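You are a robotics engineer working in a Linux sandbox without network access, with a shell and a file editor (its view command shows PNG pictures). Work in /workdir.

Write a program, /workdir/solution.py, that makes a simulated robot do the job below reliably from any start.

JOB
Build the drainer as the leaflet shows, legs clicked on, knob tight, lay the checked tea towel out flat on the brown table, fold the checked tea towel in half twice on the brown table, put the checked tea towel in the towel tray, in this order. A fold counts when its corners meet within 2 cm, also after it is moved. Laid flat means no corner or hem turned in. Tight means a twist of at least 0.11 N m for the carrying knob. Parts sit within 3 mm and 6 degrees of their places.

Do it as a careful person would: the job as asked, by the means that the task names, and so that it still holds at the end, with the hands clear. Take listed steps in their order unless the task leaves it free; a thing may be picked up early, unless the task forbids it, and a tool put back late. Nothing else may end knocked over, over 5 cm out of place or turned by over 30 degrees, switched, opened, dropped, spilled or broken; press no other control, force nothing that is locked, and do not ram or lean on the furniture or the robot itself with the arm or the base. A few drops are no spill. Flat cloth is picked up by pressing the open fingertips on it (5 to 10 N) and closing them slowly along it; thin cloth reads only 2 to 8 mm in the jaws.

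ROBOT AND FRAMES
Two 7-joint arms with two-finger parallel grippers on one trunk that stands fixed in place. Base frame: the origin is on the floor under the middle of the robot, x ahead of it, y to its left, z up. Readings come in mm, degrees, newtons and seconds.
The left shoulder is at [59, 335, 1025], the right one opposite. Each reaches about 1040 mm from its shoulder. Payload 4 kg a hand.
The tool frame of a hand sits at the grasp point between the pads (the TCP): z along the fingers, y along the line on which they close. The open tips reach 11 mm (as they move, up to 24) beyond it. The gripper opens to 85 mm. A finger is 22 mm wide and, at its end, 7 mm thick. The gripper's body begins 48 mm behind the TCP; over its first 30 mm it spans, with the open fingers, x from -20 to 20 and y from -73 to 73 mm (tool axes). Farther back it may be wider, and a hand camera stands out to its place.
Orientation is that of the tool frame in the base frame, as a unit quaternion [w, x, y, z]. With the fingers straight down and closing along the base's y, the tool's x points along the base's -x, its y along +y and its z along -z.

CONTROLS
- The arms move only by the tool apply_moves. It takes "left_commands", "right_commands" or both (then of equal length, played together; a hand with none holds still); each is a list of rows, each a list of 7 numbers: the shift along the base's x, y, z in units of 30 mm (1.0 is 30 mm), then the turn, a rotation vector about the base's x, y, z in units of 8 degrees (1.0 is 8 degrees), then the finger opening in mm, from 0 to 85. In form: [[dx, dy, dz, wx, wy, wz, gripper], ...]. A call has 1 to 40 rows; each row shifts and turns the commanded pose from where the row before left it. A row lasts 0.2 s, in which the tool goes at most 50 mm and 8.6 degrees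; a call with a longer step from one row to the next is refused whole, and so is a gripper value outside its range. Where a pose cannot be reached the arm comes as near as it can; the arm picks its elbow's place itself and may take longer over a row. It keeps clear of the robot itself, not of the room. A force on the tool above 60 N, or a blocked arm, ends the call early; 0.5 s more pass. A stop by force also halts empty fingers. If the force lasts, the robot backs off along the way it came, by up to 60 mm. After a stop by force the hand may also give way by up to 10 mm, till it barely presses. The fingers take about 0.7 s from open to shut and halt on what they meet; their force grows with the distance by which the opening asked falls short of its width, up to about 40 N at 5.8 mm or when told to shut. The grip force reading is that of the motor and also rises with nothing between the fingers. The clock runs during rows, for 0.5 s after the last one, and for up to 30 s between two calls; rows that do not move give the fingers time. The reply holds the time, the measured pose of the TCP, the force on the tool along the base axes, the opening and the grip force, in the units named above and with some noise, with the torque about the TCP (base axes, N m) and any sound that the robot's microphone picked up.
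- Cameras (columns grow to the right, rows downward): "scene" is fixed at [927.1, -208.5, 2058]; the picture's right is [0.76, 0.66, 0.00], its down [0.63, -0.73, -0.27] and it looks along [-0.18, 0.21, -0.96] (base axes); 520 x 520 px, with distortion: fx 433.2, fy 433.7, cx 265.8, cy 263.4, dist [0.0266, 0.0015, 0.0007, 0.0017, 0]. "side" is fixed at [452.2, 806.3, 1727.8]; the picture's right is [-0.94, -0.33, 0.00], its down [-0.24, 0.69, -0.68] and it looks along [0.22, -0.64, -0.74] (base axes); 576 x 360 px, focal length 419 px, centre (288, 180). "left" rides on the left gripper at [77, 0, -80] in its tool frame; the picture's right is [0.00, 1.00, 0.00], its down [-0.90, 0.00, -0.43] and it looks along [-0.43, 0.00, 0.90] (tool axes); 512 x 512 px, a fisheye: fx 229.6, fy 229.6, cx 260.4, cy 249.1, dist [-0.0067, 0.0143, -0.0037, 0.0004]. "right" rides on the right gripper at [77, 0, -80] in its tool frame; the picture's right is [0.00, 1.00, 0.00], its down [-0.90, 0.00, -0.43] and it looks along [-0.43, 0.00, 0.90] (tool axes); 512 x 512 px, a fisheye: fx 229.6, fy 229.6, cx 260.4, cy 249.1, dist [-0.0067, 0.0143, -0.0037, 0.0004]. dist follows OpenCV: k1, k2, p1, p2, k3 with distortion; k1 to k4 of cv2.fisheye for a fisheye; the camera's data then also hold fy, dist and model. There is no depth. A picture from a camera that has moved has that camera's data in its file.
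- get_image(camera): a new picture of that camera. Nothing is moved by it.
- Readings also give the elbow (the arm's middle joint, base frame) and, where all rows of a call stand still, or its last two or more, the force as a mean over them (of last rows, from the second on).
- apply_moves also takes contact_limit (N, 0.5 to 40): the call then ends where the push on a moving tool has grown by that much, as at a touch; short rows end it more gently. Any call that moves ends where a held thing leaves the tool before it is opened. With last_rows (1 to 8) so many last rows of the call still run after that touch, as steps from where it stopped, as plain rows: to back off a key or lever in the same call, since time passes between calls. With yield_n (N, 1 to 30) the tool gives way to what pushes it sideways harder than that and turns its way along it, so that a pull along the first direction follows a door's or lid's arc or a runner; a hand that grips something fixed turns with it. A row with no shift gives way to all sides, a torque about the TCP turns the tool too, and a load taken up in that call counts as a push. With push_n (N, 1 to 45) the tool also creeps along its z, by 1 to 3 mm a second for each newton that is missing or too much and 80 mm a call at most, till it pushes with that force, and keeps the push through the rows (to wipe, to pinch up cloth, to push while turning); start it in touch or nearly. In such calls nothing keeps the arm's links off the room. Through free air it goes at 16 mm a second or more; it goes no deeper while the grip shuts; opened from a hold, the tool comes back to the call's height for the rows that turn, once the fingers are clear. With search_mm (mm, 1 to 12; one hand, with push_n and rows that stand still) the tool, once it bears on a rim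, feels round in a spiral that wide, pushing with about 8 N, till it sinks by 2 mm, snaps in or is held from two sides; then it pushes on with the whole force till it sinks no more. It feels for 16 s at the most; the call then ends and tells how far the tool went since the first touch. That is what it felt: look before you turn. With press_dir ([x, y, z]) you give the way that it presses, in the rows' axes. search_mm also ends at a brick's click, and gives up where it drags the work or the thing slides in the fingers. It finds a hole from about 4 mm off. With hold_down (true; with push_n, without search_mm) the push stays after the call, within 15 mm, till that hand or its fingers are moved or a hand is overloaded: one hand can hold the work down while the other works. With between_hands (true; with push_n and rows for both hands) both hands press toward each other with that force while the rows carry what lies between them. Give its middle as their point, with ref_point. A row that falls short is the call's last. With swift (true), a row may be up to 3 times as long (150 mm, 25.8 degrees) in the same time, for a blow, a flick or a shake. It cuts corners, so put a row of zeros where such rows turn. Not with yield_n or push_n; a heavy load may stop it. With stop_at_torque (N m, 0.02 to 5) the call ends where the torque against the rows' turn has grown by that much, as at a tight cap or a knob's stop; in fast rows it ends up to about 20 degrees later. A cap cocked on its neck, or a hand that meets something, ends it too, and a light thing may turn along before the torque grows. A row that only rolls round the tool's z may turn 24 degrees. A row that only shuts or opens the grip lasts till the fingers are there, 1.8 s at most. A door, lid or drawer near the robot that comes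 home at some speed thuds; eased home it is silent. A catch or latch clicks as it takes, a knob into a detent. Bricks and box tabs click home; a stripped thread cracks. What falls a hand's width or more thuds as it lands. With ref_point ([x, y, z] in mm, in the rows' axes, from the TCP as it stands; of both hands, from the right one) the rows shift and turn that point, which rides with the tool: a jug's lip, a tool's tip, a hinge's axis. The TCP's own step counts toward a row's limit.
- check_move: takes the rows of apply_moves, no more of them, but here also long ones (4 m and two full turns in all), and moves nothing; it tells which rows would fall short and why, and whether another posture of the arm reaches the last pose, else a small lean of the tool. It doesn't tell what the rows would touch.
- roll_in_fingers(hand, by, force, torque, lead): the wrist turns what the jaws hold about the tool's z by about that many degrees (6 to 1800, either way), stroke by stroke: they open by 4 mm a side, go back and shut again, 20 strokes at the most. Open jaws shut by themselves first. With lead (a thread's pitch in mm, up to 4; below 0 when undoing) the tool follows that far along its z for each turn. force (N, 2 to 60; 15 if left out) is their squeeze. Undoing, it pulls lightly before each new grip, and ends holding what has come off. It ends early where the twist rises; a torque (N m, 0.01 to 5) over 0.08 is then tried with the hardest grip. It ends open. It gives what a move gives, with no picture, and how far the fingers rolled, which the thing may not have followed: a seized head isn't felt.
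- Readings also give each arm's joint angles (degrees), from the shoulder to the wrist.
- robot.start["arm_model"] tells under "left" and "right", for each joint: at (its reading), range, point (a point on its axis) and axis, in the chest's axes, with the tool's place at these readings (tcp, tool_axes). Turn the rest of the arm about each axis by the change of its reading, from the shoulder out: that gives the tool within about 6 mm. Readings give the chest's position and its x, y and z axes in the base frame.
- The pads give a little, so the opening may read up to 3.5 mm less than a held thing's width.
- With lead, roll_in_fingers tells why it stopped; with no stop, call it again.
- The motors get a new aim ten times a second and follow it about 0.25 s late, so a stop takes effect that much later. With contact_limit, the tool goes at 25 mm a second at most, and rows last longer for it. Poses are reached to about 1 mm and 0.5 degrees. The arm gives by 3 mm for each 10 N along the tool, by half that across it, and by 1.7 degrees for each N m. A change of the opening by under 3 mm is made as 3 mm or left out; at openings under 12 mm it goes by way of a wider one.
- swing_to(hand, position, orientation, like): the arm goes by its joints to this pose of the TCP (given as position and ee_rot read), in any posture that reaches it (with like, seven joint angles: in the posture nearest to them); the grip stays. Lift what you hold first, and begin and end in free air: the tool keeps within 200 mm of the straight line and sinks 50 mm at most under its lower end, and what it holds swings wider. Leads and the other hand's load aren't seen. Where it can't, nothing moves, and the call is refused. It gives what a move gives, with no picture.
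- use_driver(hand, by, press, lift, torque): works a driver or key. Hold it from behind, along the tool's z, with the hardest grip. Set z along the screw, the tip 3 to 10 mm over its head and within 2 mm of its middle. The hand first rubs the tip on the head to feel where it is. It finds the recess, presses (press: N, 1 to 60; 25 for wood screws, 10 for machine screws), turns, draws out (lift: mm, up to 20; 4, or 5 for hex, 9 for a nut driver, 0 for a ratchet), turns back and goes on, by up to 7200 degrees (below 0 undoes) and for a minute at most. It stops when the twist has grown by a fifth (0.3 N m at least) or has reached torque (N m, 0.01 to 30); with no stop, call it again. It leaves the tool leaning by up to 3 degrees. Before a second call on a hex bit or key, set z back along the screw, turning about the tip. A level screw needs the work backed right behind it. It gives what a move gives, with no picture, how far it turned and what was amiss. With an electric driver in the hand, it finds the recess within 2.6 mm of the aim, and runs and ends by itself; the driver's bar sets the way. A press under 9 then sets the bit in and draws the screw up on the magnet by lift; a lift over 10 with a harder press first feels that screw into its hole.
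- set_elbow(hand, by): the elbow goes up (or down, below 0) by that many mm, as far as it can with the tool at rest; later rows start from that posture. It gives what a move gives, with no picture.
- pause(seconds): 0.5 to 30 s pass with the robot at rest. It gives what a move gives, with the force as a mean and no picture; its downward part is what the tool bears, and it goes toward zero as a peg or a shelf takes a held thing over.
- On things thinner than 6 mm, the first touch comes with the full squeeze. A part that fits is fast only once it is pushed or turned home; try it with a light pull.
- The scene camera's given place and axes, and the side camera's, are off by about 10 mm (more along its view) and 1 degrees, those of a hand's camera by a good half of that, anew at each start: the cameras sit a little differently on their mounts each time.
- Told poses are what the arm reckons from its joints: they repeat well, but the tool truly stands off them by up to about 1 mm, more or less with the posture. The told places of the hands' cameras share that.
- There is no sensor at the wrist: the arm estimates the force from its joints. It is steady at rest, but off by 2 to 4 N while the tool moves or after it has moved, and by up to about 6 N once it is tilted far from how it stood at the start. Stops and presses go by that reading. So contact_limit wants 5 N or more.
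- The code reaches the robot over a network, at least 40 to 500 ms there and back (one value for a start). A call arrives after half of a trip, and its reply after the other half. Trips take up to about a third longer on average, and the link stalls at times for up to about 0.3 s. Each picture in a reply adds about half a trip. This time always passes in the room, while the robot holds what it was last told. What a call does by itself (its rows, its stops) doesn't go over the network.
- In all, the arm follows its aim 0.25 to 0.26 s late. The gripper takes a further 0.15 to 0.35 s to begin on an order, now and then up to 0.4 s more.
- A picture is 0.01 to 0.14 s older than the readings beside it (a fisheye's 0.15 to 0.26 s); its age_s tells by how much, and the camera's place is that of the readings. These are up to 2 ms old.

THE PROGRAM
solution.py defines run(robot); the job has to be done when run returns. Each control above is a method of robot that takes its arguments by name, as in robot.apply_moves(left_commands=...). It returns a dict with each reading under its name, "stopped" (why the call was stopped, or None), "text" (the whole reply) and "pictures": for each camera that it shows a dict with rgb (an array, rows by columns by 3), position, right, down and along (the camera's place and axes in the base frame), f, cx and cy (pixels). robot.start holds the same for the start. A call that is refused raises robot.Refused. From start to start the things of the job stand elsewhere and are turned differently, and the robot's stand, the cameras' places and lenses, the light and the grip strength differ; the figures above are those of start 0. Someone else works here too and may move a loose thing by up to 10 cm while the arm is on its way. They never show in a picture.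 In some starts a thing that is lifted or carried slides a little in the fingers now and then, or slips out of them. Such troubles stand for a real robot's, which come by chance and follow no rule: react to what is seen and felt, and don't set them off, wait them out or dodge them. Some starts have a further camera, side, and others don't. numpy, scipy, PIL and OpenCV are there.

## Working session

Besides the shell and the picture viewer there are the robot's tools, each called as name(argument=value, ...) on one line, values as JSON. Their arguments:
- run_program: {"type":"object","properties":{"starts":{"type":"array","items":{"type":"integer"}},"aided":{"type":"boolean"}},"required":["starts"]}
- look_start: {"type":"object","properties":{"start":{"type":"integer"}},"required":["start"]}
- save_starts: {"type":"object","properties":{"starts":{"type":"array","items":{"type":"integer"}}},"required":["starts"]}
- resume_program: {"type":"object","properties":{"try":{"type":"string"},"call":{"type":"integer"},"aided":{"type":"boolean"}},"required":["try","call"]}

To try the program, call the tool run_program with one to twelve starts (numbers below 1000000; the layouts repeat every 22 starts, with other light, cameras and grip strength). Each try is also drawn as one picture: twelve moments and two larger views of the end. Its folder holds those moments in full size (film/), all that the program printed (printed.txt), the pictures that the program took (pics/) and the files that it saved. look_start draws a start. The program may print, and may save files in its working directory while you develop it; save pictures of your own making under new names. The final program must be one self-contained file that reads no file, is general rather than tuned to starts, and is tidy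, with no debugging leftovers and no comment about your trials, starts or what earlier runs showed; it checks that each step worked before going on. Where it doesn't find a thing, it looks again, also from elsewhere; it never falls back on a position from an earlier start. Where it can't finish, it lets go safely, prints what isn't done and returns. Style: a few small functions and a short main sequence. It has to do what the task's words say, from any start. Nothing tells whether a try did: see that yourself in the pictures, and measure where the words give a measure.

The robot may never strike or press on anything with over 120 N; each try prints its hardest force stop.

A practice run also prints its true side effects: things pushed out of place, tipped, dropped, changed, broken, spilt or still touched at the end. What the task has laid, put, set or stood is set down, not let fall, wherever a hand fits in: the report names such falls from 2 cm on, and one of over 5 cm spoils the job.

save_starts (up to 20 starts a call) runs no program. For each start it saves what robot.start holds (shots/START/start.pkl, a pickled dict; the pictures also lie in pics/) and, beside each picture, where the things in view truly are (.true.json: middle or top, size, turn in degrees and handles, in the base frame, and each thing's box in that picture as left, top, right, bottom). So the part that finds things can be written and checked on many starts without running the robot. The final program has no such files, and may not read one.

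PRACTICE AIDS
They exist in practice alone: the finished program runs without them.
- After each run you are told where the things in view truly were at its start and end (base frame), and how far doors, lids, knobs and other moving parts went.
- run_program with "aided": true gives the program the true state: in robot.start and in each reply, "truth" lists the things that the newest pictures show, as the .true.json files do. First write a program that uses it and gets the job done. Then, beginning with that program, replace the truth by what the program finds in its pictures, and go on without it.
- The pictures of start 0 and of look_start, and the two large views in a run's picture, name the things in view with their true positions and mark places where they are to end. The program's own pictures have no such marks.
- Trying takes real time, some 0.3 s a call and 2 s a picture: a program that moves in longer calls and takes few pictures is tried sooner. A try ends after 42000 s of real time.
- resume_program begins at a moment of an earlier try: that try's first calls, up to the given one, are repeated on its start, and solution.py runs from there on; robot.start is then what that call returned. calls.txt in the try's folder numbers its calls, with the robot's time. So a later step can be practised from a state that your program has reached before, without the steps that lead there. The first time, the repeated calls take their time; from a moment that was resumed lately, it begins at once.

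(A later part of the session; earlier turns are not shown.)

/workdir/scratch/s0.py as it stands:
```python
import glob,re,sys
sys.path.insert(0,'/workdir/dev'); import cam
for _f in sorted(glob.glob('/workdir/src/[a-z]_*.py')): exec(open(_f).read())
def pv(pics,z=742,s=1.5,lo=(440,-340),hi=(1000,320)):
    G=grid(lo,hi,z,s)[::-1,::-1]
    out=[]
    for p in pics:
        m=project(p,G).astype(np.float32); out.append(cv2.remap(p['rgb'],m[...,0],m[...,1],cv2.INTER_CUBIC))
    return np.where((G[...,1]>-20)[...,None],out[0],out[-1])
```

```bash
cd /workdir; cat cl.sh; echo; cat scratch/cv.py; echo; for s in 250 260 254 239; do echo "== $s"; tail -n 25 runs/033_start$s/log.txt | cut -c1-220; done
```

```text
# cl.sh RUN START : compact cloth log
python3 - $1 $2 <<'P'
import re,sys
out=[]
T=open(f'/workdir/runs/{sys.argv[1]}_start{sys.argv[2]}/log.txt').read()
for l in T[T.find('> lay_of_the'):].split('\n'):
    l=l.strip()
    if m:=re.match(r'SURVEY (\d+).* sides (\S+) area (\S+) blunt (\S+)',l): out.append(f'\nS{m[1]} {m[2]} a{m[3]} b{m[4]}')
    elif m:=re.match(r'TRUE survey (\S+) top (\d+) open (\S+) gaps (\S+)',l): out.append(f'top{m[2]} g{m[4]}')
    elif m:=re.match(r'TRUE hang.* gaps (\S+)',l): out.append('hang'+m[1])
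    elif m:=re.match(r'> lay_by_hem .*> (\S+) (\S+)$',l): out.append(f'|hem{float(m[1]):.0f}/{m[2]}')
    elif m:=re.match(r'> (open_heap|iron|put_back|fetch|fold_lengthwise|turn_strip|fold_across|put_in_tray|take_end)',l): out.append('|'+m[1].replace('put_back','back').split('_')[0])
    elif m:=re.match(r'OFFMID (\w)\w+ (\d+)\S* (-?\d+)',l): out.append(f'off{m[1]}{m[2]}/{m[3]}')
    elif m:=re.match(r'= stretch (\d+)',l): out.append('str'+m[1])
    elif m:=re.match(r'< (pinch|put_in_tray|fold_twice|lay_end) (False|\(\))',l): out.append(m[1][:5]+'-FAIL')
    elif m:=re.match(r'#\d+ (\d+)s ([lr]) \[(\d+)\S*?,(-?\d+).* w (\S+) F.*push_n:(8|12),press',l): out.append(f'{m[2]}({m[3]},{m[4]})')
    elif m:=re.match(r'TIGHTEN (.*)',l): out.append('T'+re.sub(r'left|right|\.\d+(?=\))|[{}:]|0(?=,)','',m[1]).replace(' ','>'))
    elif re.search('DONE|FORCED|UNFIN|Error:|overload|above 60',l): out.append('!!'+(l[:8]+'reach' if 'reach' in l else l[:60]))
print(' '.join(out))
P

import re,sys,glob,numpy as np,cv2
def steps(run,s):
    L=open(f'/workdir/runs/{run}_start{s}/log.txt').read().split('\n'); out=[]; act=''; pins=[]
    for l in L:
        l=l.strip()
        if m:=re.match(r'FORCED \((\w)\w+,(\d+),(\d+)',l): act+=f'F{m[1]}{m[2]},{m[3]} '
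        elif m:=re.match(r'> lay_by_hem .*> (\S+) (\S+)$',l): act+='side ' if abs(float(m[1]))>50 else 'far ' if m[2]=='1' else 'near '
        elif m:=re.match(r'UNTUCK (\w)\w+ (\d)',l): act+=f'U{m[1]}{m[2]} '
        elif m:=re.match(r'> (iron|open_heap|put_back|untuck)',l): act+=m[1][:4]+' '
        elif m:=re.match(r'SURVEY (\d+).*blunt (\S+)',l): out.append(dict(n=int(m[1]),act=act,b=m[2])); act=''
        elif m:=re.match(r'TRUE survey (\S+) ',l): out[-1]['E']=np.array(eval(m[1]))
    return out
def tile(run,s,st,k=0.9):
    c=np.load(f'/workdir/runs/{run}_start{s}/cover{st["n"]:02d}.npz')['c']
    return c,st
if __name__=='__main__':
    exec(open('/workdir/scratch/s0.py').read())
    run=sys.argv[1]; ims=[]
    for s in sys.argv[2:]:
        for st in steps(run,s)[1:]:
            c,_=tile(run,s,st); im=np.full((230,270,3),30,np.uint8)
            px=lambda P:(np.int32((330-P[...,1])/2.5),np.int32((990-P[...,0])/2.5))
            u,v=px(SPOTS[c]); ok=(u>=0)&(u<270)&(v>=0)&(v<230); im[v[ok],u[ok]]=(150,150,150)
            for e in st.get('E',[]):
                u,v=px(e); cv2.circle(im,(int(u),int(v)),3,(0,0,255) if e[2]<745 else (0,255,0),-1)
            cv2.putText(im,f'{s}:{st["n"]} {st["act"]}',(2,11),0,.4,(0,255,255),1); cv2.putText(im,st['b'],(2,226),0,.4,(255,255,0),1); ims.append(im)
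    while len(ims)%7: ims.append(ims[0]*0)
    cv2.imwrite('/workdir/v/m.png',np.vstack([np.hstack(ims[i:i+7]) for i in range(0,len(ims),7)]))

== 250
  TRUE carry_between ((917,163,1131),(915,-209,1163),(877,-226,824),(886,241,850)) top 1188 open 0.15 gaps (373,497,341,293,548,467)
  #129 283s l [874.9,175.9,1183.9] w 2.1/42 F [-1.6,2.1,-3.3] q[26,40,28,49,-9,38,-9] e210   (left joints allow a turn about the tool's z of: [210.0, -180.0],right joints allow a turn about the tool's z of: [190.0, -210.
  #129 283s r [875.3,-202.9,1184.7] w 2.3/42 F [0.5,4.4,-4.8] q[30,42,45,51,-31,40,4] e-191   (left joints allow a turn about the tool's z of: [210.0, -180.0],right joints allow a turn about the tool's z of: [190.0, -210
  #130 288s l [429.6,174.7,774.1] w 2.1/43 F [0.0,1.7,-0.3] q[31,37,12,115,-15,29,-7] e200   (left joints allow a turn about the tool's z of: [260.0, -220.0],right joints allow a turn about the tool's z of: [220.0, -260.
  #130 288s r [428.5,-200.7,773.4] w 2.3/42 F [0.3,3.1,-0.8] q[39,38,29,117,-35,32,15] e-165   (left joints allow a turn about the tool's z of: [260.0, -220.0],right joints allow a turn about the tool's z of: [220.0, -26
  #131 pic 36 scene
  TRUE carry_between ((440,147,738),(439,-216,738),(723,-212,741),(650,291,741)) top 764 open 0.75 gaps (363,457,284,254,549,508)
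  #132 290s l [429.7,174.8,773.8] w 29.9/0 F [-0.5,1.6,-0.7] q[31,37,12,115,-15,29,-7] e200   (left joints allow a turn about the tool's z of: [260.0, -220.0],right joints allow a turn about the tool's z of: [220.0, -260
  #132 290s r [428.8,-201.0,773.2] w 30.4/0 F [0.3,3.3,-1.1] q[39,38,29,117,-35,32,15] e-165   (left joints allow a turn about the tool's z of: [260.0, -220.0],right joints allow a turn about the tool's z of: [220.0, -26
  #133 291s l [429.7,175.4,844.1] w 29.9/0 F [0.2,0.9,-0.6] q[34,28,16,112,-11,40,-11] e219   (left joints allow a turn about the tool's z of: [260.0, -220.0],right joints allow a turn about the tool's z of: [220.0, -260
  #133 291s r [429.1,-200.5,843.5] w 30.4/0 F [0.4,2.6,-2.3] q[45,30,36,114,-26,43,7] e-180   (left joints allow a turn about the tool's z of: [260.0, -220.0],right joints allow a turn about the tool's z of: [220.0, -260
> string_out   
#134 294s l [551.5,136.8,1019.0] w 85.1/0 F [-0.1,1.1,-1.3] q[37,25,21,81,-6,66,-16] e224   (left joints allow a turn about the tool's z of: [240.0, -200.0],right joints allow a turn about the tool's z of: [200.0, -200.0
#134 294s r [551.3,-163.0,1019.7] w 84.9/0 F [-0.9,2.0,-3.4] q[49,27,44,83,-18,67,-3] e-185   (left joints allow a turn about the tool's z of: [240.0, -200.0],right joints allow a turn about the tool's z of: [200.0, -200
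#136 pic 37 left
#138 pic 38 right
#139 299s l [675.4,136.6,1019.2] w 85.1/0 F [1.0,1.7,-0.2] q[27,42,19,51,-11,78,-11] e206   (left joints allow a turn about the tool's z of: [210.0, -180.0],right joints allow a turn about the tool's z of: [190.0, -200.0
#139 299s r [675.5,-162.4,1020.9] w 84.9/0 F [-0.2,1.4,-4.7] q[33,43,39,54,-25,79,-1] e-177   (left joints allow a turn about the tool's z of: [210.0, -180.0],right joints allow a turn about the tool's z of: [190.0, -200
#141 pic 39 left
#143 pic 40 right
#144 305s l [496.9,136.9,1019.0] w 85.1/0 F [-0.3,1.1,-2.2] q[41,18,20,91,-2,62,-21] e244   (left joints allow a turn about the tool's z of: [210.0, -210.0],right joints allow a turn about the tool's z of: [210.0, -200.0
#144 305s r [496.7,-163.9,1018.9] w 84.9/0 F [-1.0,2.9,-3.3] q[57,19,46,94,-13,62,-8] e-209   (left joints allow a turn about the tool's z of: [210.0, -210.0],right joints allow a turn about the tool's z of: [210.0, -200
#146 pic 41 left
#148 pic 42 right
UNFINISHED the towel is not to be found
== 260
  TRUE carry_between ((819,207,848),(859,-232,817),(917,-230,1166),(883,208,1102)) top 1185 open 0.12 gaps (441,549,353,261,524,443)
  #235 437s l [877.1,193.0,1183.8] w 1.5/37 F [2.0,-1.0,-2.2] q[23,39,23,49,-7,39,-9] e228   (left joints allow a turn about the tool's z of: [210.0, -190.0],right joints allow a turn about the tool's z of: [190.0, -210.
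  #235 437s r [877.0,-219.4,1183.2] w 2.3/41 F [2.6,0.6,-4.4] q[23,39,29,51,-18,38,0] e-229   (left joints allow a turn about the tool's z of: [210.0, -190.0],right joints allow a turn about the tool's z of: [190.0, -210
  #236 443s l [430.7,192.2,774.4] w 1.5/38 F [2.6,0.3,-0.9] q[27,36,10,116,-12,27,-8] e217   (left joints allow a turn about the tool's z of: [260.0, -220.0],right joints allow a turn about the tool's z of: [220.0, -260.
  #236 443s r [431.1,-220.0,773.8] w 2.3/41 F [-1.9,-0.1,-1.6] q[28,36,16,118,-22,28,5] e-214   (left joints allow a turn about the tool's z of: [260.0, -220.0],right joints allow a turn about the tool's z of: [220.0, -2
  #237 pic 66 scene
  TRUE carry_between ((636,225,741),(727,-235,742),(443,-235,749),(450,227,721)) top 767 open 0.75 gaps (468,498,284,187,539,462)
  #238 444s l [431.2,192.7,774.2] w 30.4/0 F [0.8,0.6,-1.2] q[27,36,10,116,-12,28,-8] e218   (left joints allow a turn about the tool's z of: [260.0, -220.0],right joints allow a turn about the tool's z of: [220.0, -260.
  #238 444s r [430.7,-219.7,773.7] w 30.4/0 F [-2.3,-0.9,-1.4] q[28,36,17,118,-22,27,5] e-214   (left joints allow a turn about the tool's z of: [260.0, -220.0],right joints allow a turn about the tool's z of: [220.0, -2
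  #239 445s l [431.5,192.8,844.2] w 30.4/0 F [1.9,0.1,-3.1] q[29,27,12,113,-9,39,-11] e237   (left joints allow a turn about the tool's z of: [260.0, -220.0],right joints allow a turn about the tool's z of: [220.0, -260.
  #239 445s r [431.6,-219.4,844.1] w 30.4/0 F [-1.0,-1.1,-1.6] q[32,27,22,115,-16,39,0] e-228   (left joints allow a turn about the tool's z of: [260.0, -220.0],right joints allow a turn about the tool's z of: [220.0, -2
> string_out   
#240 447s l [551.3,136.1,1018.9] w 85.1/0 F [1.5,2.0,-1.8] q[33,24,15,80,-3,65,-19] e236   (left joints allow a turn about the tool's z of: [240.0, -200.0],right joints allow a turn about the tool's z of: [200.0, -240.0]
#240 447s r [550.8,-163.6,1019.0] w 85.1/0 F [0.1,-0.9,-2.1] q[38,24,27,83,-8,64,-11] e-224   (left joints allow a turn about the tool's z of: [240.0, -200.0],right joints allow a turn about the tool's z of: [200.0, -240
#242 pic 67 left
#244 pic 68 right
#245 452s l [676.1,137.1,1020.3] w 85.1/0 F [0.4,1.4,-1.8] q[24,42,14,50,-7,78,-13] e218   (left joints allow a turn about the tool's z of: [210.0, -180.0],right joints allow a turn about the tool's z of: [180.0, -200.0]
#245 452s r [675.7,-164.3,1019.1] w 85.1/0 F [-1.0,-1.1,-1.8] q[26,41,24,54,-14,77,-7] e-210   (left joints allow a turn about the tool's z of: [210.0, -180.0],right joints allow a turn about the tool's z of: [180.0, -20
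#247 pic 69 left
#249 pic 70 right
#250 457s l [496.6,136.1,1019.5] w 85.1/0 F [1.2,-0.8,0.0] q[38,18,16,90,-1,62,-22] e251   (left joints allow a turn about the tool's z of: [250.0, -210.0],right joints allow a turn about the tool's z of: [210.0, -210.0]
#250 457s r [496.1,-164.0,1019.6] w 85.1/0 F [-0.9,-1.0,-1.5] q[44,17,27,93,-5,61,-15] e-246   (left joints allow a turn about the tool's z of: [250.0, -210.0],right joints allow a turn about the tool's z of: [210.0, -21
#252 pic 71 left
#254 pic 72 right
UNFINISHED the towel is not to be found
== 254
 TRUE carry_between ((912,183,1109),(917,-226,1113),(845,-252,783),(834,246,812)) top 1147 open 0.2 gaps (409,547,338,313,565,498)
 #268 523s l [877.8,186.3,1137.1] w 2.9/46 F [-1.2,-1.0,1.1] q[21,41,17,51,0,37,-13] e231   (left joints allow a turn about the tool's z of: [210.0, -190.0],right joints allow a turn about the tool's z of: [190.0, -210.0
 #268 523s r [878.0,-217.9,1137.3] w 2.2/46 F [0.9,1.8,-2.4] q[23,41,28,53,-16,36,-1] e-226   (left joints allow a turn about the tool's z of: [210.0, -190.0],right joints allow a turn about the tool's z of: [190.0, -210
 #269 526s l [430.9,185.5,774.3] w 2.9/46 F [-0.2,-0.3,-0.3] q[24,36,4,115,-5,27,-15] e229 {swift:True}  (left joints allow a turn about the tool's z of: [260.0, -220.0],right joints allow a turn about the tool's z of: [
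 #269 526s r [431.6,-216.9,774.1] w 2.2/46 F [-1.1,0.9,-0.9] q[29,36,17,117,-20,28,3] e-210 {swift:True}  (left joints allow a turn about the tool's z of: [260.0, -220.0],right joints allow a turn about the tool's z of: 
 #270 pic 68 scene
 TRUE landed ((432,177,731),(441,-233,738),(722,-241,744),(675,268,743)) top 777 open 0.8 gaps (410,508,281,259,552,511)
 #271 528s l [431.6,185.3,774.1] w 29.5/0 F [-0.6,0.9,-0.4] q[24,36,4,115,-5,27,-15] e229   (left joints allow a turn about the tool's z of: [260.0, -220.0],right joints allow a turn about the tool's z of: [220.0, -260.0
 #271 528s r [431.8,-217.2,773.9] w 29.9/0 F [-1.3,-0.6,-1.0] q[29,36,17,117,-20,28,3] e-210   (left joints allow a turn about the tool's z of: [260.0, -220.0],right joints allow a turn about the tool's z of: [220.0, -26
 #272 529s l [431.7,185.6,844.7] w 29.5/0 F [-0.1,0.1,-0.7] q[25,27,6,112,-4,39,-16] e249   (left joints allow a turn about the tool's z of: [260.0, -220.0],right joints allow a turn about the tool's z of: [220.0, -260.0
 #272 529s r [431.9,-217.4,844.8] w 30.2/0 F [-0.2,0.1,-0.6] q[33,27,22,114,-15,40,-1] e-225   (left joints allow a turn about the tool's z of: [260.0, -220.0],right joints allow a turn about the tool's z of: [220.0, -26
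> string_out   
#273 532s l [551.4,134.6,1020.1] w 85.3/0 F [-0.7,0.6,0.3] q[30,24,10,80,0,66,-21] e244   (left joints allow a turn about the tool's z of: [240.0, -200.0],right joints allow a turn about the tool's z of: [200.0, -240.0])
#273 532s r [550.6,-166.4,1019.8] w 85.3/0 F [-1.1,-1.4,-1.3] q[38,24,26,83,-8,65,-11] e-226   (left joints allow a turn about the tool's z of: [240.0, -200.0],right joints allow a turn about the tool's z of: [200.0, -24
#275 pic 69 left
#277 pic 70 right
#278 537s l [675.8,134.6,1020.0] w 85.3/0 F [0.1,0.9,-1.0] q[23,42,10,50,-3,78,-15] e224   (left joints allow a turn about the tool's z of: [210.0, -170.0],right joints allow a turn about the tool's z of: [180.0, -200.0]
#278 537s r [674.3,-165.6,1021.0] w 85.3/0 F [-0.8,0.2,-1.3] q[26,40,24,54,-14,77,-7] e-209   (left joints allow a turn about the tool's z of: [210.0, -170.0],right joints allow a turn about the tool's z of: [180.0, -200
#280 pic 71 left
#282 pic 72 right
#283 543s l [496.3,134.9,1019.9] w 85.3/0 F [-0.7,0.9,0.1] q[34,18,9,90,1,62,-25] e260   (left joints allow a turn about the tool's z of: [250.0, -210.0],right joints allow a turn about the tool's z of: [210.0, -210.0])
#283 543s r [496.9,-166.2,1018.9] w 85.3/0 F [-1.1,-1.1,-0.6] q[43,17,27,93,-5,61,-15] e-245   (left joints allow a turn about the tool's z of: [250.0, -210.0],right joints allow a turn about the tool's z of: [210.0, -21
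#285 pic 73 left
#287 pic 74 right
UNFINISHED the towel is not to be found
== 239
  TRUE carry_between ((891,233,821),(865,-246,856),(908,-207,1188),(915,210,1160)) top 1188 open 0.12 gaps (480,573,337,340,550,417)
  #200 336s l [876.6,204.9,1183.2] w 2.5/44 F [-0.2,-0.4,0.6] q[24,39,28,50,-12,38,-6] e224   (left joints allow a turn about the tool's z of: [210.0, -190.0],right joints allow a turn about the tool's z of: [190.0, -210
  #200 336s r [876.5,-205.7,1183.8] w 2.9/18 F [-2.5,-0.9,0.3] q[25,40,31,50,-17,38,-2] e-217   (left joints allow a turn about the tool's z of: [210.0, -190.0],right joints allow a turn about the tool's z of: [190.0, -2
  #201 342s l [431.2,205.0,774.0] w 2.5/44 F [1.6,0.8,0.9] q[28,36,13,117,-16,28,-3] e216   (left joints allow a turn about the tool's z of: [260.0, -220.0],right joints allow a turn about the tool's z of: [220.0, -260.0
  #201 342s r [431.4,-204.7,773.5] w 2.9/17 F [-0.4,-0.6,0.5] q[31,37,18,117,-22,28,2] e-201   (left joints allow a turn about the tool's z of: [260.0, -220.0],right joints allow a turn about the tool's z of: [220.0, -26
  #202 pic 55 scene
  TRUE carry_between ((722,230,741),(636,-260,741),(453,-205,750),(437,214,732)) top 768 open 0.74 gaps (497,511,191,285,514,419)
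  #203 343s l [431.3,204.7,774.0] w 30.4/0 F [1.4,1.2,0.8] q[27,36,12,117,-16,28,-3] e216   (left joints allow a turn about the tool's z of: [260.0, -220.0],right joints allow a turn about the tool's z of: [220.0, -260.0
  #203 343s r [430.7,-205.1,773.6] w 30.0/0 F [0.1,-0.9,0.4] q[31,37,18,117,-22,28,2] e-201   (left joints allow a turn about the tool's z of: [260.0, -220.0],right joints allow a turn about the tool's z of: [220.0, -260
  #204 344s l [431.5,203.8,844.4] w 30.4/0 F [-0.5,-0.3,-0.5] q[31,27,16,113,-11,39,-7] e232   (left joints allow a turn about the tool's z of: [260.0, -220.0],right joints allow a turn about the tool's z of: [220.0, -26
  #204 344s r [431.2,-205.7,843.5] w 30.0/0 F [-1.9,-0.4,-0.8] q[35,28,23,114,-16,40,-2] e-217   (left joints allow a turn about the tool's z of: [260.0, -220.0],right joints allow a turn about the tool's z of: [220.0, -
> string_out   
#205 347s l [551.1,150.0,1019.4] w 85.1/0 F [-0.1,0.4,0.8] q[36,24,21,82,-6,65,-15] e231   (left joints allow a turn about the tool's z of: [240.0, -200.0],right joints allow a turn about the tool's z of: [200.0, -240.0]
#205 347s r [551.1,-149.8,1019.8] w 84.7/0 F [-1.5,-1.7,-0.4] q[39,24,26,82,-8,65,-13] e-220   (left joints allow a turn about the tool's z of: [240.0, -200.0],right joints allow a turn about the tool's z of: [200.0, -24
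#207 pic 56 left
#209 pic 57 right
#210 351s l [675.7,150.2,1019.6] w 85.1/0 F [-2.5,0.8,0.8] q[26,41,20,52,-11,78,-10] e212   (left joints allow a turn about the tool's z of: [200.0, -180.0],right joints allow a turn about the tool's z of: [180.0, -200.0
#210 351s r [675.5,-150.8,1020.0] w 84.7/0 F [-2.9,-0.9,0.0] q[28,42,26,52,-15,79,-8] e-200   (left joints allow a turn about the tool's z of: [200.0, -180.0],right joints allow a turn about the tool's z of: [180.0, -200
#212 pic 58 left
#214 pic 59 right
#215 356s l [496.0,150.2,1019.6] w 85.1/0 F [-0.1,-0.6,-0.1] q[40,17,20,92,-2,61,-20] e252   (left joints allow a turn about the tool's z of: [210.0, -210.0],right joints allow a turn about the tool's z of: [210.0, -210.
#215 356s r [495.4,-150.5,1019.4] w 84.7/0 F [-0.8,-1.8,1.0] q[45,18,27,92,-5,62,-17] e-239   (left joints allow a turn about the tool's z of: [210.0, -210.0],right joints allow a turn about the tool's z of: [210.0, -210
#217 pic 60 left
#219 pic 61 right
UNFINISHED the towel is not to be found
```

```bash
cd /workdir; ls runs/033_start250 runs/033_start250/pics | head -70; python scratch/cv.py 033 230 254 257 260 233 2>&1 | tail -2
```

```text
runs/033_start250:
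calls.txt
cover01.npz
cover02.npz
cover03.npz
film
film.png
log.txt
pics
printed.txt
solution.py
truth001.json
truth002.json
truth003.json
truth004.json
truth005.json
truth006.json
truth007.json
truth008.json
truth009.json
truth010.json
truth011.json
truth012.json
truth013.json
truth014.json
truth015.json
truth016.json
truth017.json
truth018.json
truth019.json
truth020.json
truth021.json
truth022.json
truth023.json
truth024.json
truth025.json
truth026.json
truth027.json
truth028.json
truth029.json
truth030.json
truth031.json
truth032.json
truth033.json
truth034.json
truth035.json
truth036.json
truth037.json
truth038.json
truth039.json
truth040.json
truth041.json
truth042.json

runs/033_start250/pics:
000_left.json
000_left.png
000_right.json
000_right.png
000_scene.json
000_scene.png
000_side.json
000_side.png
016_scene.json
016_scene.png
020_left.json
020_left.png
023_left.json
023_left.png
027_left.json
```

View /workdir/v/m.png

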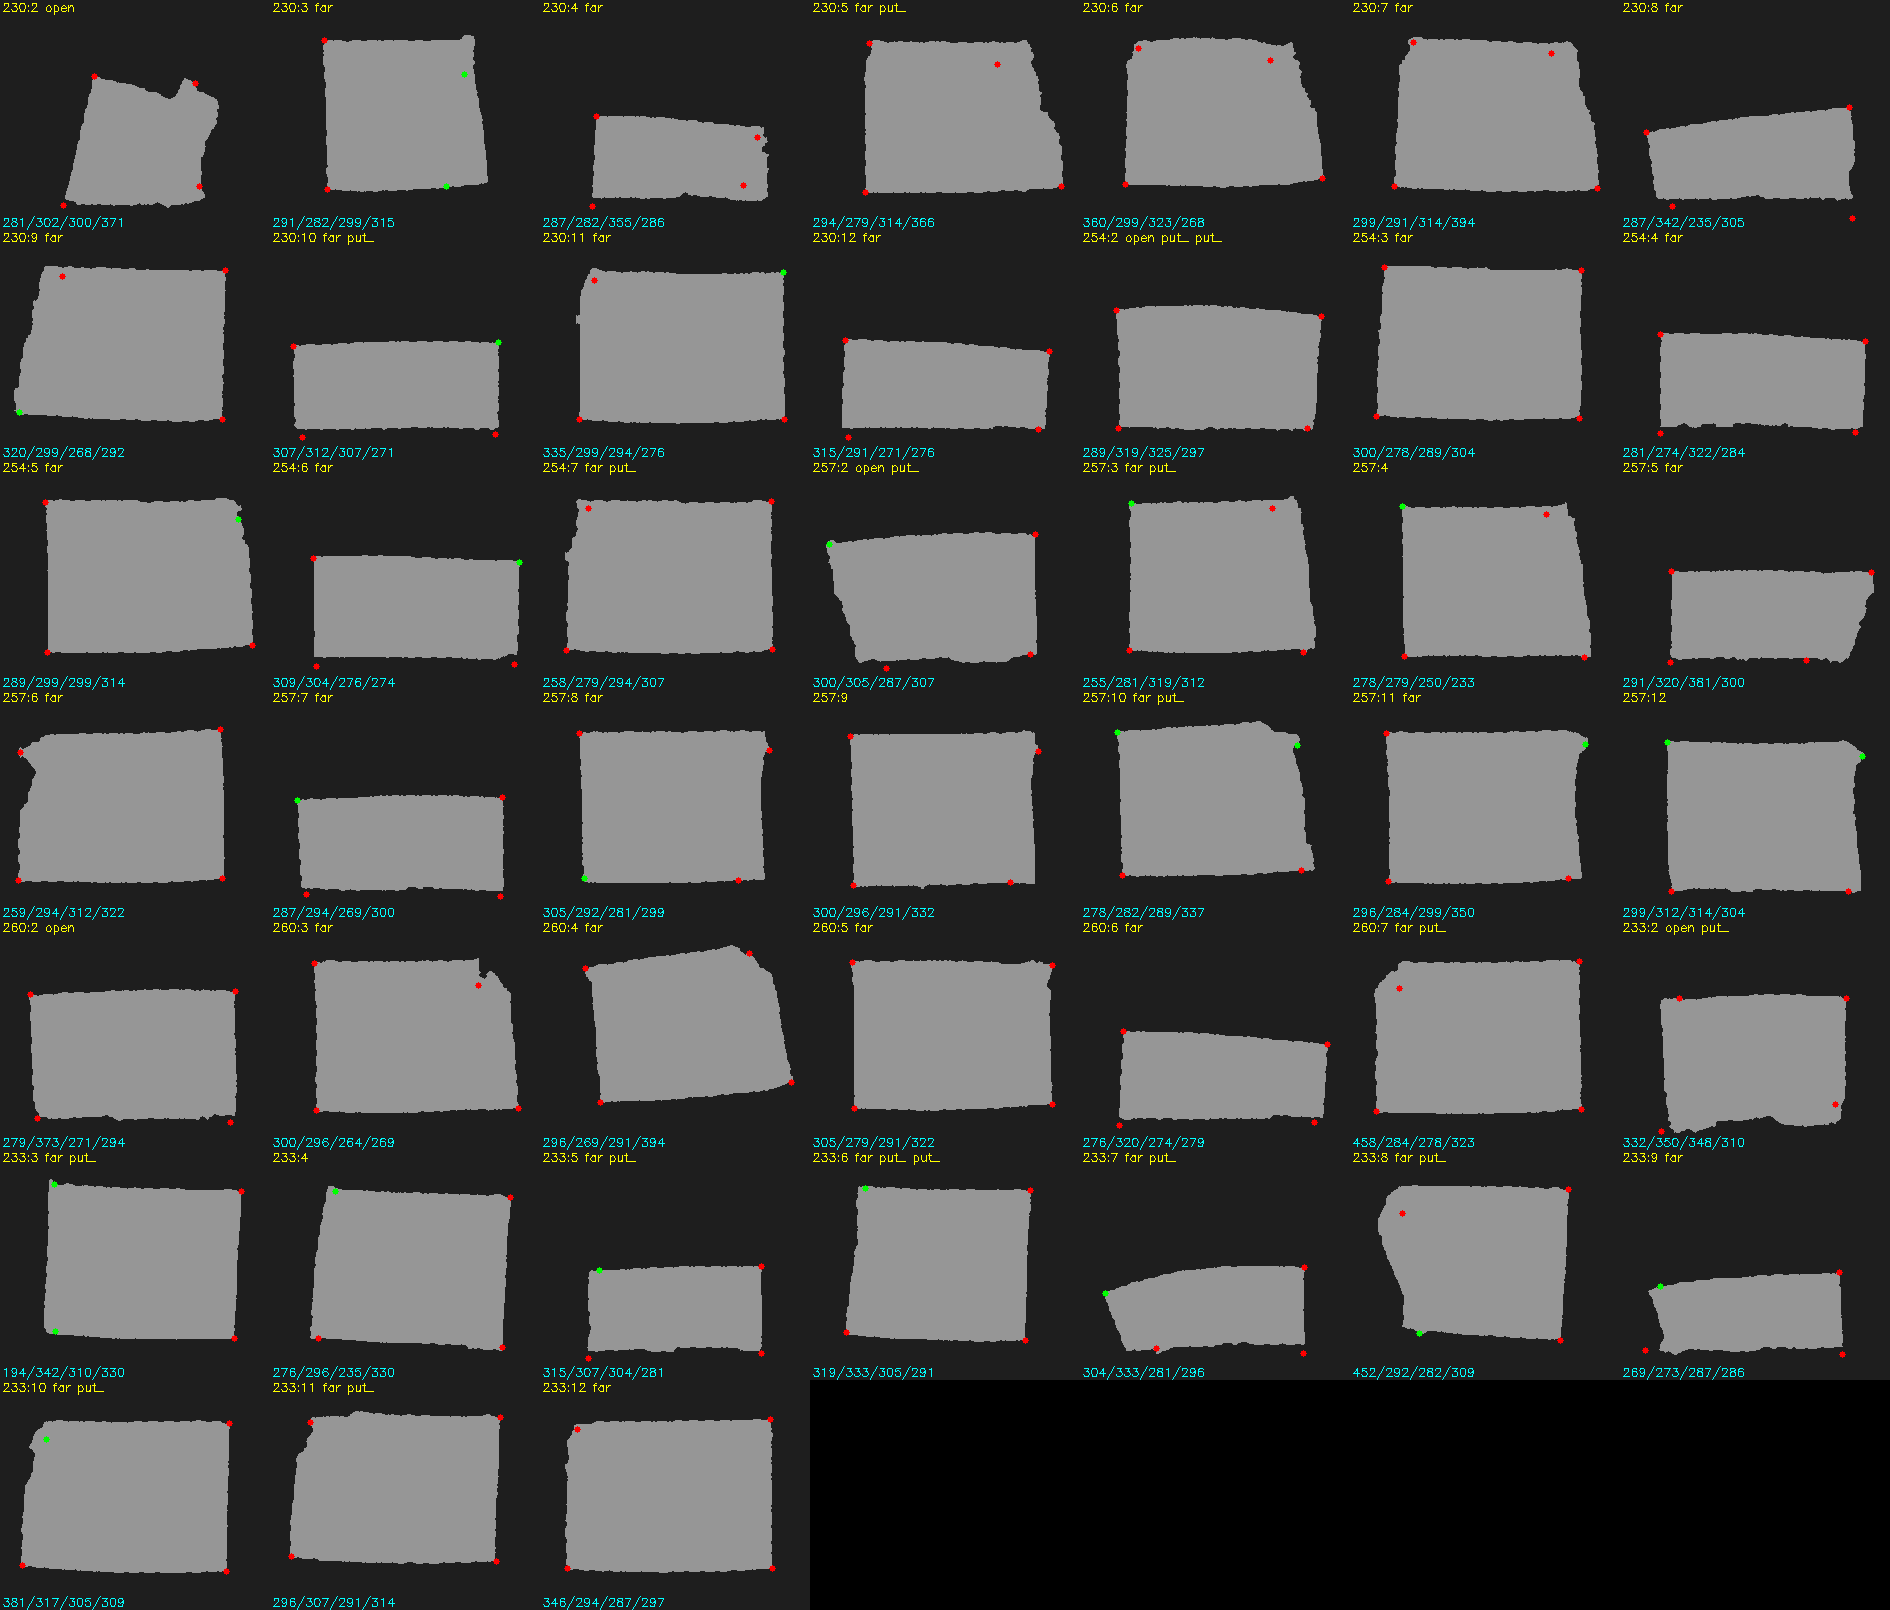

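```bash
cd /workdir; cp -r src src_033; head -c 1500 runs/033_start250/calls.txt; echo; cat scratch/t14.py; cat dev/ctrace.py | head -80
```

```text
1 3.1 s apply_moves
2 11.0 s apply_moves
3 16.9 s apply_moves
4 23.3 s apply_moves
5 29.2 s apply_moves
6 35.1 s apply_moves
7 40.4 s apply_moves
8 45.7 s apply_moves
9 45.9 s get_image
10 50.1 s apply_moves
11 51.3 s pause
12 51.5 s get_image
13 53.1 s apply_moves
14 54.3 s pause
15 54.5 s get_image
16 56.3 s apply_moves
17 57.5 s pause
18 57.7 s get_image
19 61.0 s apply_moves
20 62.2 s pause
21 62.4 s get_image
22 67.9 s apply_moves
23 69.1 s pause
24 69.3 s get_image
25 72.5 s apply_moves
26 73.7 s pause
27 74.0 s get_image
28 77.0 s apply_moves
29 81.2 s apply_moves
30 82.4 s pause
31 82.5 s get_image
32 84.5 s apply_moves
33 85.7 s pause
34 85.9 s get_image
35 87.5 s apply_moves
36 88.7 s pause
37 88.9 s get_image
38 92.2 s apply_moves
39 93.4 s pause
40 93.6 s get_image
41 99.3 s apply_moves
42 100.5 s pause
43 100.7 s get_image
44 104.0 s apply_moves
45 105.2 s pause
46 105.3 s get_image
47 108.8 s apply_moves
48 110.0 s pause
49 110.1 s get_image
50 113.8 s apply_moves
51 115.0 s pause
52 115.2 s get_image
53 116.5 s pause
54 116.7 s get_image
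55 117.2 s get_image
56 119.4 s apply_moves
57 123.7 s apply_moves
58 125.4 s apply_moves
59 129.3 s apply_moves
60 130.4 s apply_moves
61 130.6 s get_image
62 132.3 s apply_moves
63 137.4 s apply_moves
64 139.5 s apply_moves
65 149.2 s apply_moves
66 155.5 s apply_moves
67 156.6 s apply_moves
68 156.8 s get_image
69 158.8 s apply_moves
70 162.4 s apply_moves
71 162.6 s get_image
72 163.6 s apply_moves
73 167.1 s apply_moves
74
import sys; sys.path.insert(0,'/workdir/dev')
exec(open('/workdir/scratch/s0.py').read())
import fake
V=len(sys.argv)>1
class F(fake.Fake):
    plan=[]
    def apply_moves(s,**k):
        if k.get('contact_limit')==5:
            k={a:(b[:max(1,len(b)*55//100)] if 'commands' in a else b) for a,b in k.items()}; st=super().apply_moves(**k); st['stopped']='touch'; st['text']=''; return st
        st=super().apply_moves(**k)
        return st
def rect(c,size,h):
    d=SPOTS-c; return (np.abs(d@unit(h))<size[0]/2)&(np.abs(d@unit(h+90))<size[1]/2)
seq=[rect((820,-20),(110,300),-5),rect((670,-20),(340,440),3),rect((690,-20),(340,470),3),rect((690,-20),(500,330),3),rect((700,-20),(370,512),2)&(SPOTS@unit(45)<769),rect((700,-20),(370,512),2)&(SPOTS@unit(45)<769),rect((700,-20),(370,512),2)&(SPOTS@unit(45)<769),rect((690,-20),(340,470),3),rect((700,-20),(370,512),2),rect((625,-20),(186,512),0),
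     rect((775,-50),(512,186),3),rect((730,-50),(512,186),1),rect((770,-50),(512,186),2),rect((650,-50),(252,186),2),rect((650,-50),(252,186),2),rect((600,-50),(252,186),1),rect((695,-420),(252,186),0)]
cover_seen=lambda *a: seq.pop(0)
off_middle=lambda *a:0
locate=lambda *a,**k:np.array([695,-420,770,0,0,0.])
calibrate=lambda a,h,sl:np.array([695,-420,770,0,0,0.])
fit=lambda pic,th,pl,*a:(np.array(pl,float),1)
R=F(3); A=Arms(R); A.picture=lambda h:None
W=[(2,2),(2,2),(2,5),(2,0.1),(2,2),(5,5),(0.1,2),(0.1,2)]
_g=gather
def gather(arms,poses,opening):
    _g(arms,poses,opening); w=W.pop(0) if W else (2,2)
    for h,x in zip(HANDS,w):
        if h in poses: arms.reply[h+'_width']=x
    print('gather',{h:np.int32(p).tolist() for h,p in poses.items()},opening,w)
for n in 'open_heap lay_by_hem iron next_step fetch string_out fold_lengthwise turn_strip jut_out take_end fold_across put_in_tray lay_end pinch'.split():
    def mk(f,n):
        def g(*a):
            r=f(*a); print(n,r); return r
        return g
    globals()[n]=mk(globals()[n],n)
_iron=iron
def iron(a,c):
    R.verbose=True; _iron(a,c); R.verbose=False
for h in HANDS: A.swing(h,park_pose(h),WRIST_DOWN)
finish_towel(A,np.array([610,358,756,5,0,0.])); clear_hands(A); print(R.st['time'],len(seq))
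for n in 'lay_of_the_land pinch string_out open_heap lay_by_hem draw_over_table iron put_back fetch lay_flat fold_lengthwise turn_strip jut_out take_end lay_end fold_across fold_twice put_in_tray'.split(): traced(n)
for n in 'stretch near_hem is_rectangle next_step is_flat is_far_hem_flat'.split(): valued(n)
def towel_truth(A, tag):
    if 'truth' not in A.robot.start: return
    for cam in ('scene', 'left', 'right'):
        for t in A.robot.get_image(camera=cam).get('truth') or []:
            if 'own_corners' in t:
                E = np.array(t['own_corners'], float); STATE['E'] = E
                log('TRUE', tag, np.int32(E).tolist(), 'top', int(t['top_z']), 'open', str(t['lies_open']), 'gaps', np.int32([np.linalg.norm(E[i] - E[j]) for i in range(4) for j in range(i)]).tolist()); return E
_survey = survey
def survey(arms, views, height=2):
    c = _survey(arms, views, height); STATE['sv'] = STATE.get('sv', 0) + 1; np.savez_compressed('cover%02d.npz' % STATE['sv'], c=c)
    h = heading_of(c); K = corners_of(c, h)
    log('SURVEY', STATE['sv'], 'pic', STATE['pics'], 'head', h, np.int32(K).tolist(), 'sides', np.int32(np.linalg.norm(K - np.roll(K, 1, 0), axis=1)).tolist(), 'area %.3f' % share_of(c, TOWEL), 'blunt', '/'.join('%.0f' % (1000 * bluntness(c, [k])) for k in K), 'ymax', SPOTS[c][:, 1].max())
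    towel_truth(arms, 'survey'); return c
def after(name):
    f = globals()[name]
    def g(arms, *a, **k):
        r = f(arms, *a, **k); towel_truth(arms, name); return r
    globals()[name] = g
for n in 'gather carry_between carry_end'.split(): after(n)
_tighten = tighten
def tighten(arms, *a, **k):
    before = {h: (arms.width(h), arms.reply[h + '_finger_force']) for h in gripping(arms)}; n = arms.robot.n
    _tighten(arms, *a, **k)
    if arms.robot.n > n: log('TIGHTEN', before, {h: (arms.width(h), arms.reply[h + '_finger_force']) for h in before})
_off_middle = off_middle
def off_middle(arms, hand, inward):
    r = _off_middle(arms, hand, inward); true = -1
    if 'E' in STATE:
        d = np.sort(np.linalg.norm(STATE['E'][:, :2] - arms.aim[hand][:2], axis=1)); true = d[1] - d[0]
    log('OFFMID', hand, r, float(true), 'pic', STATE['pics'])
    return true if STATE.get('trust') and true >= 0 and (true > 13) != (r > 13) else r
```

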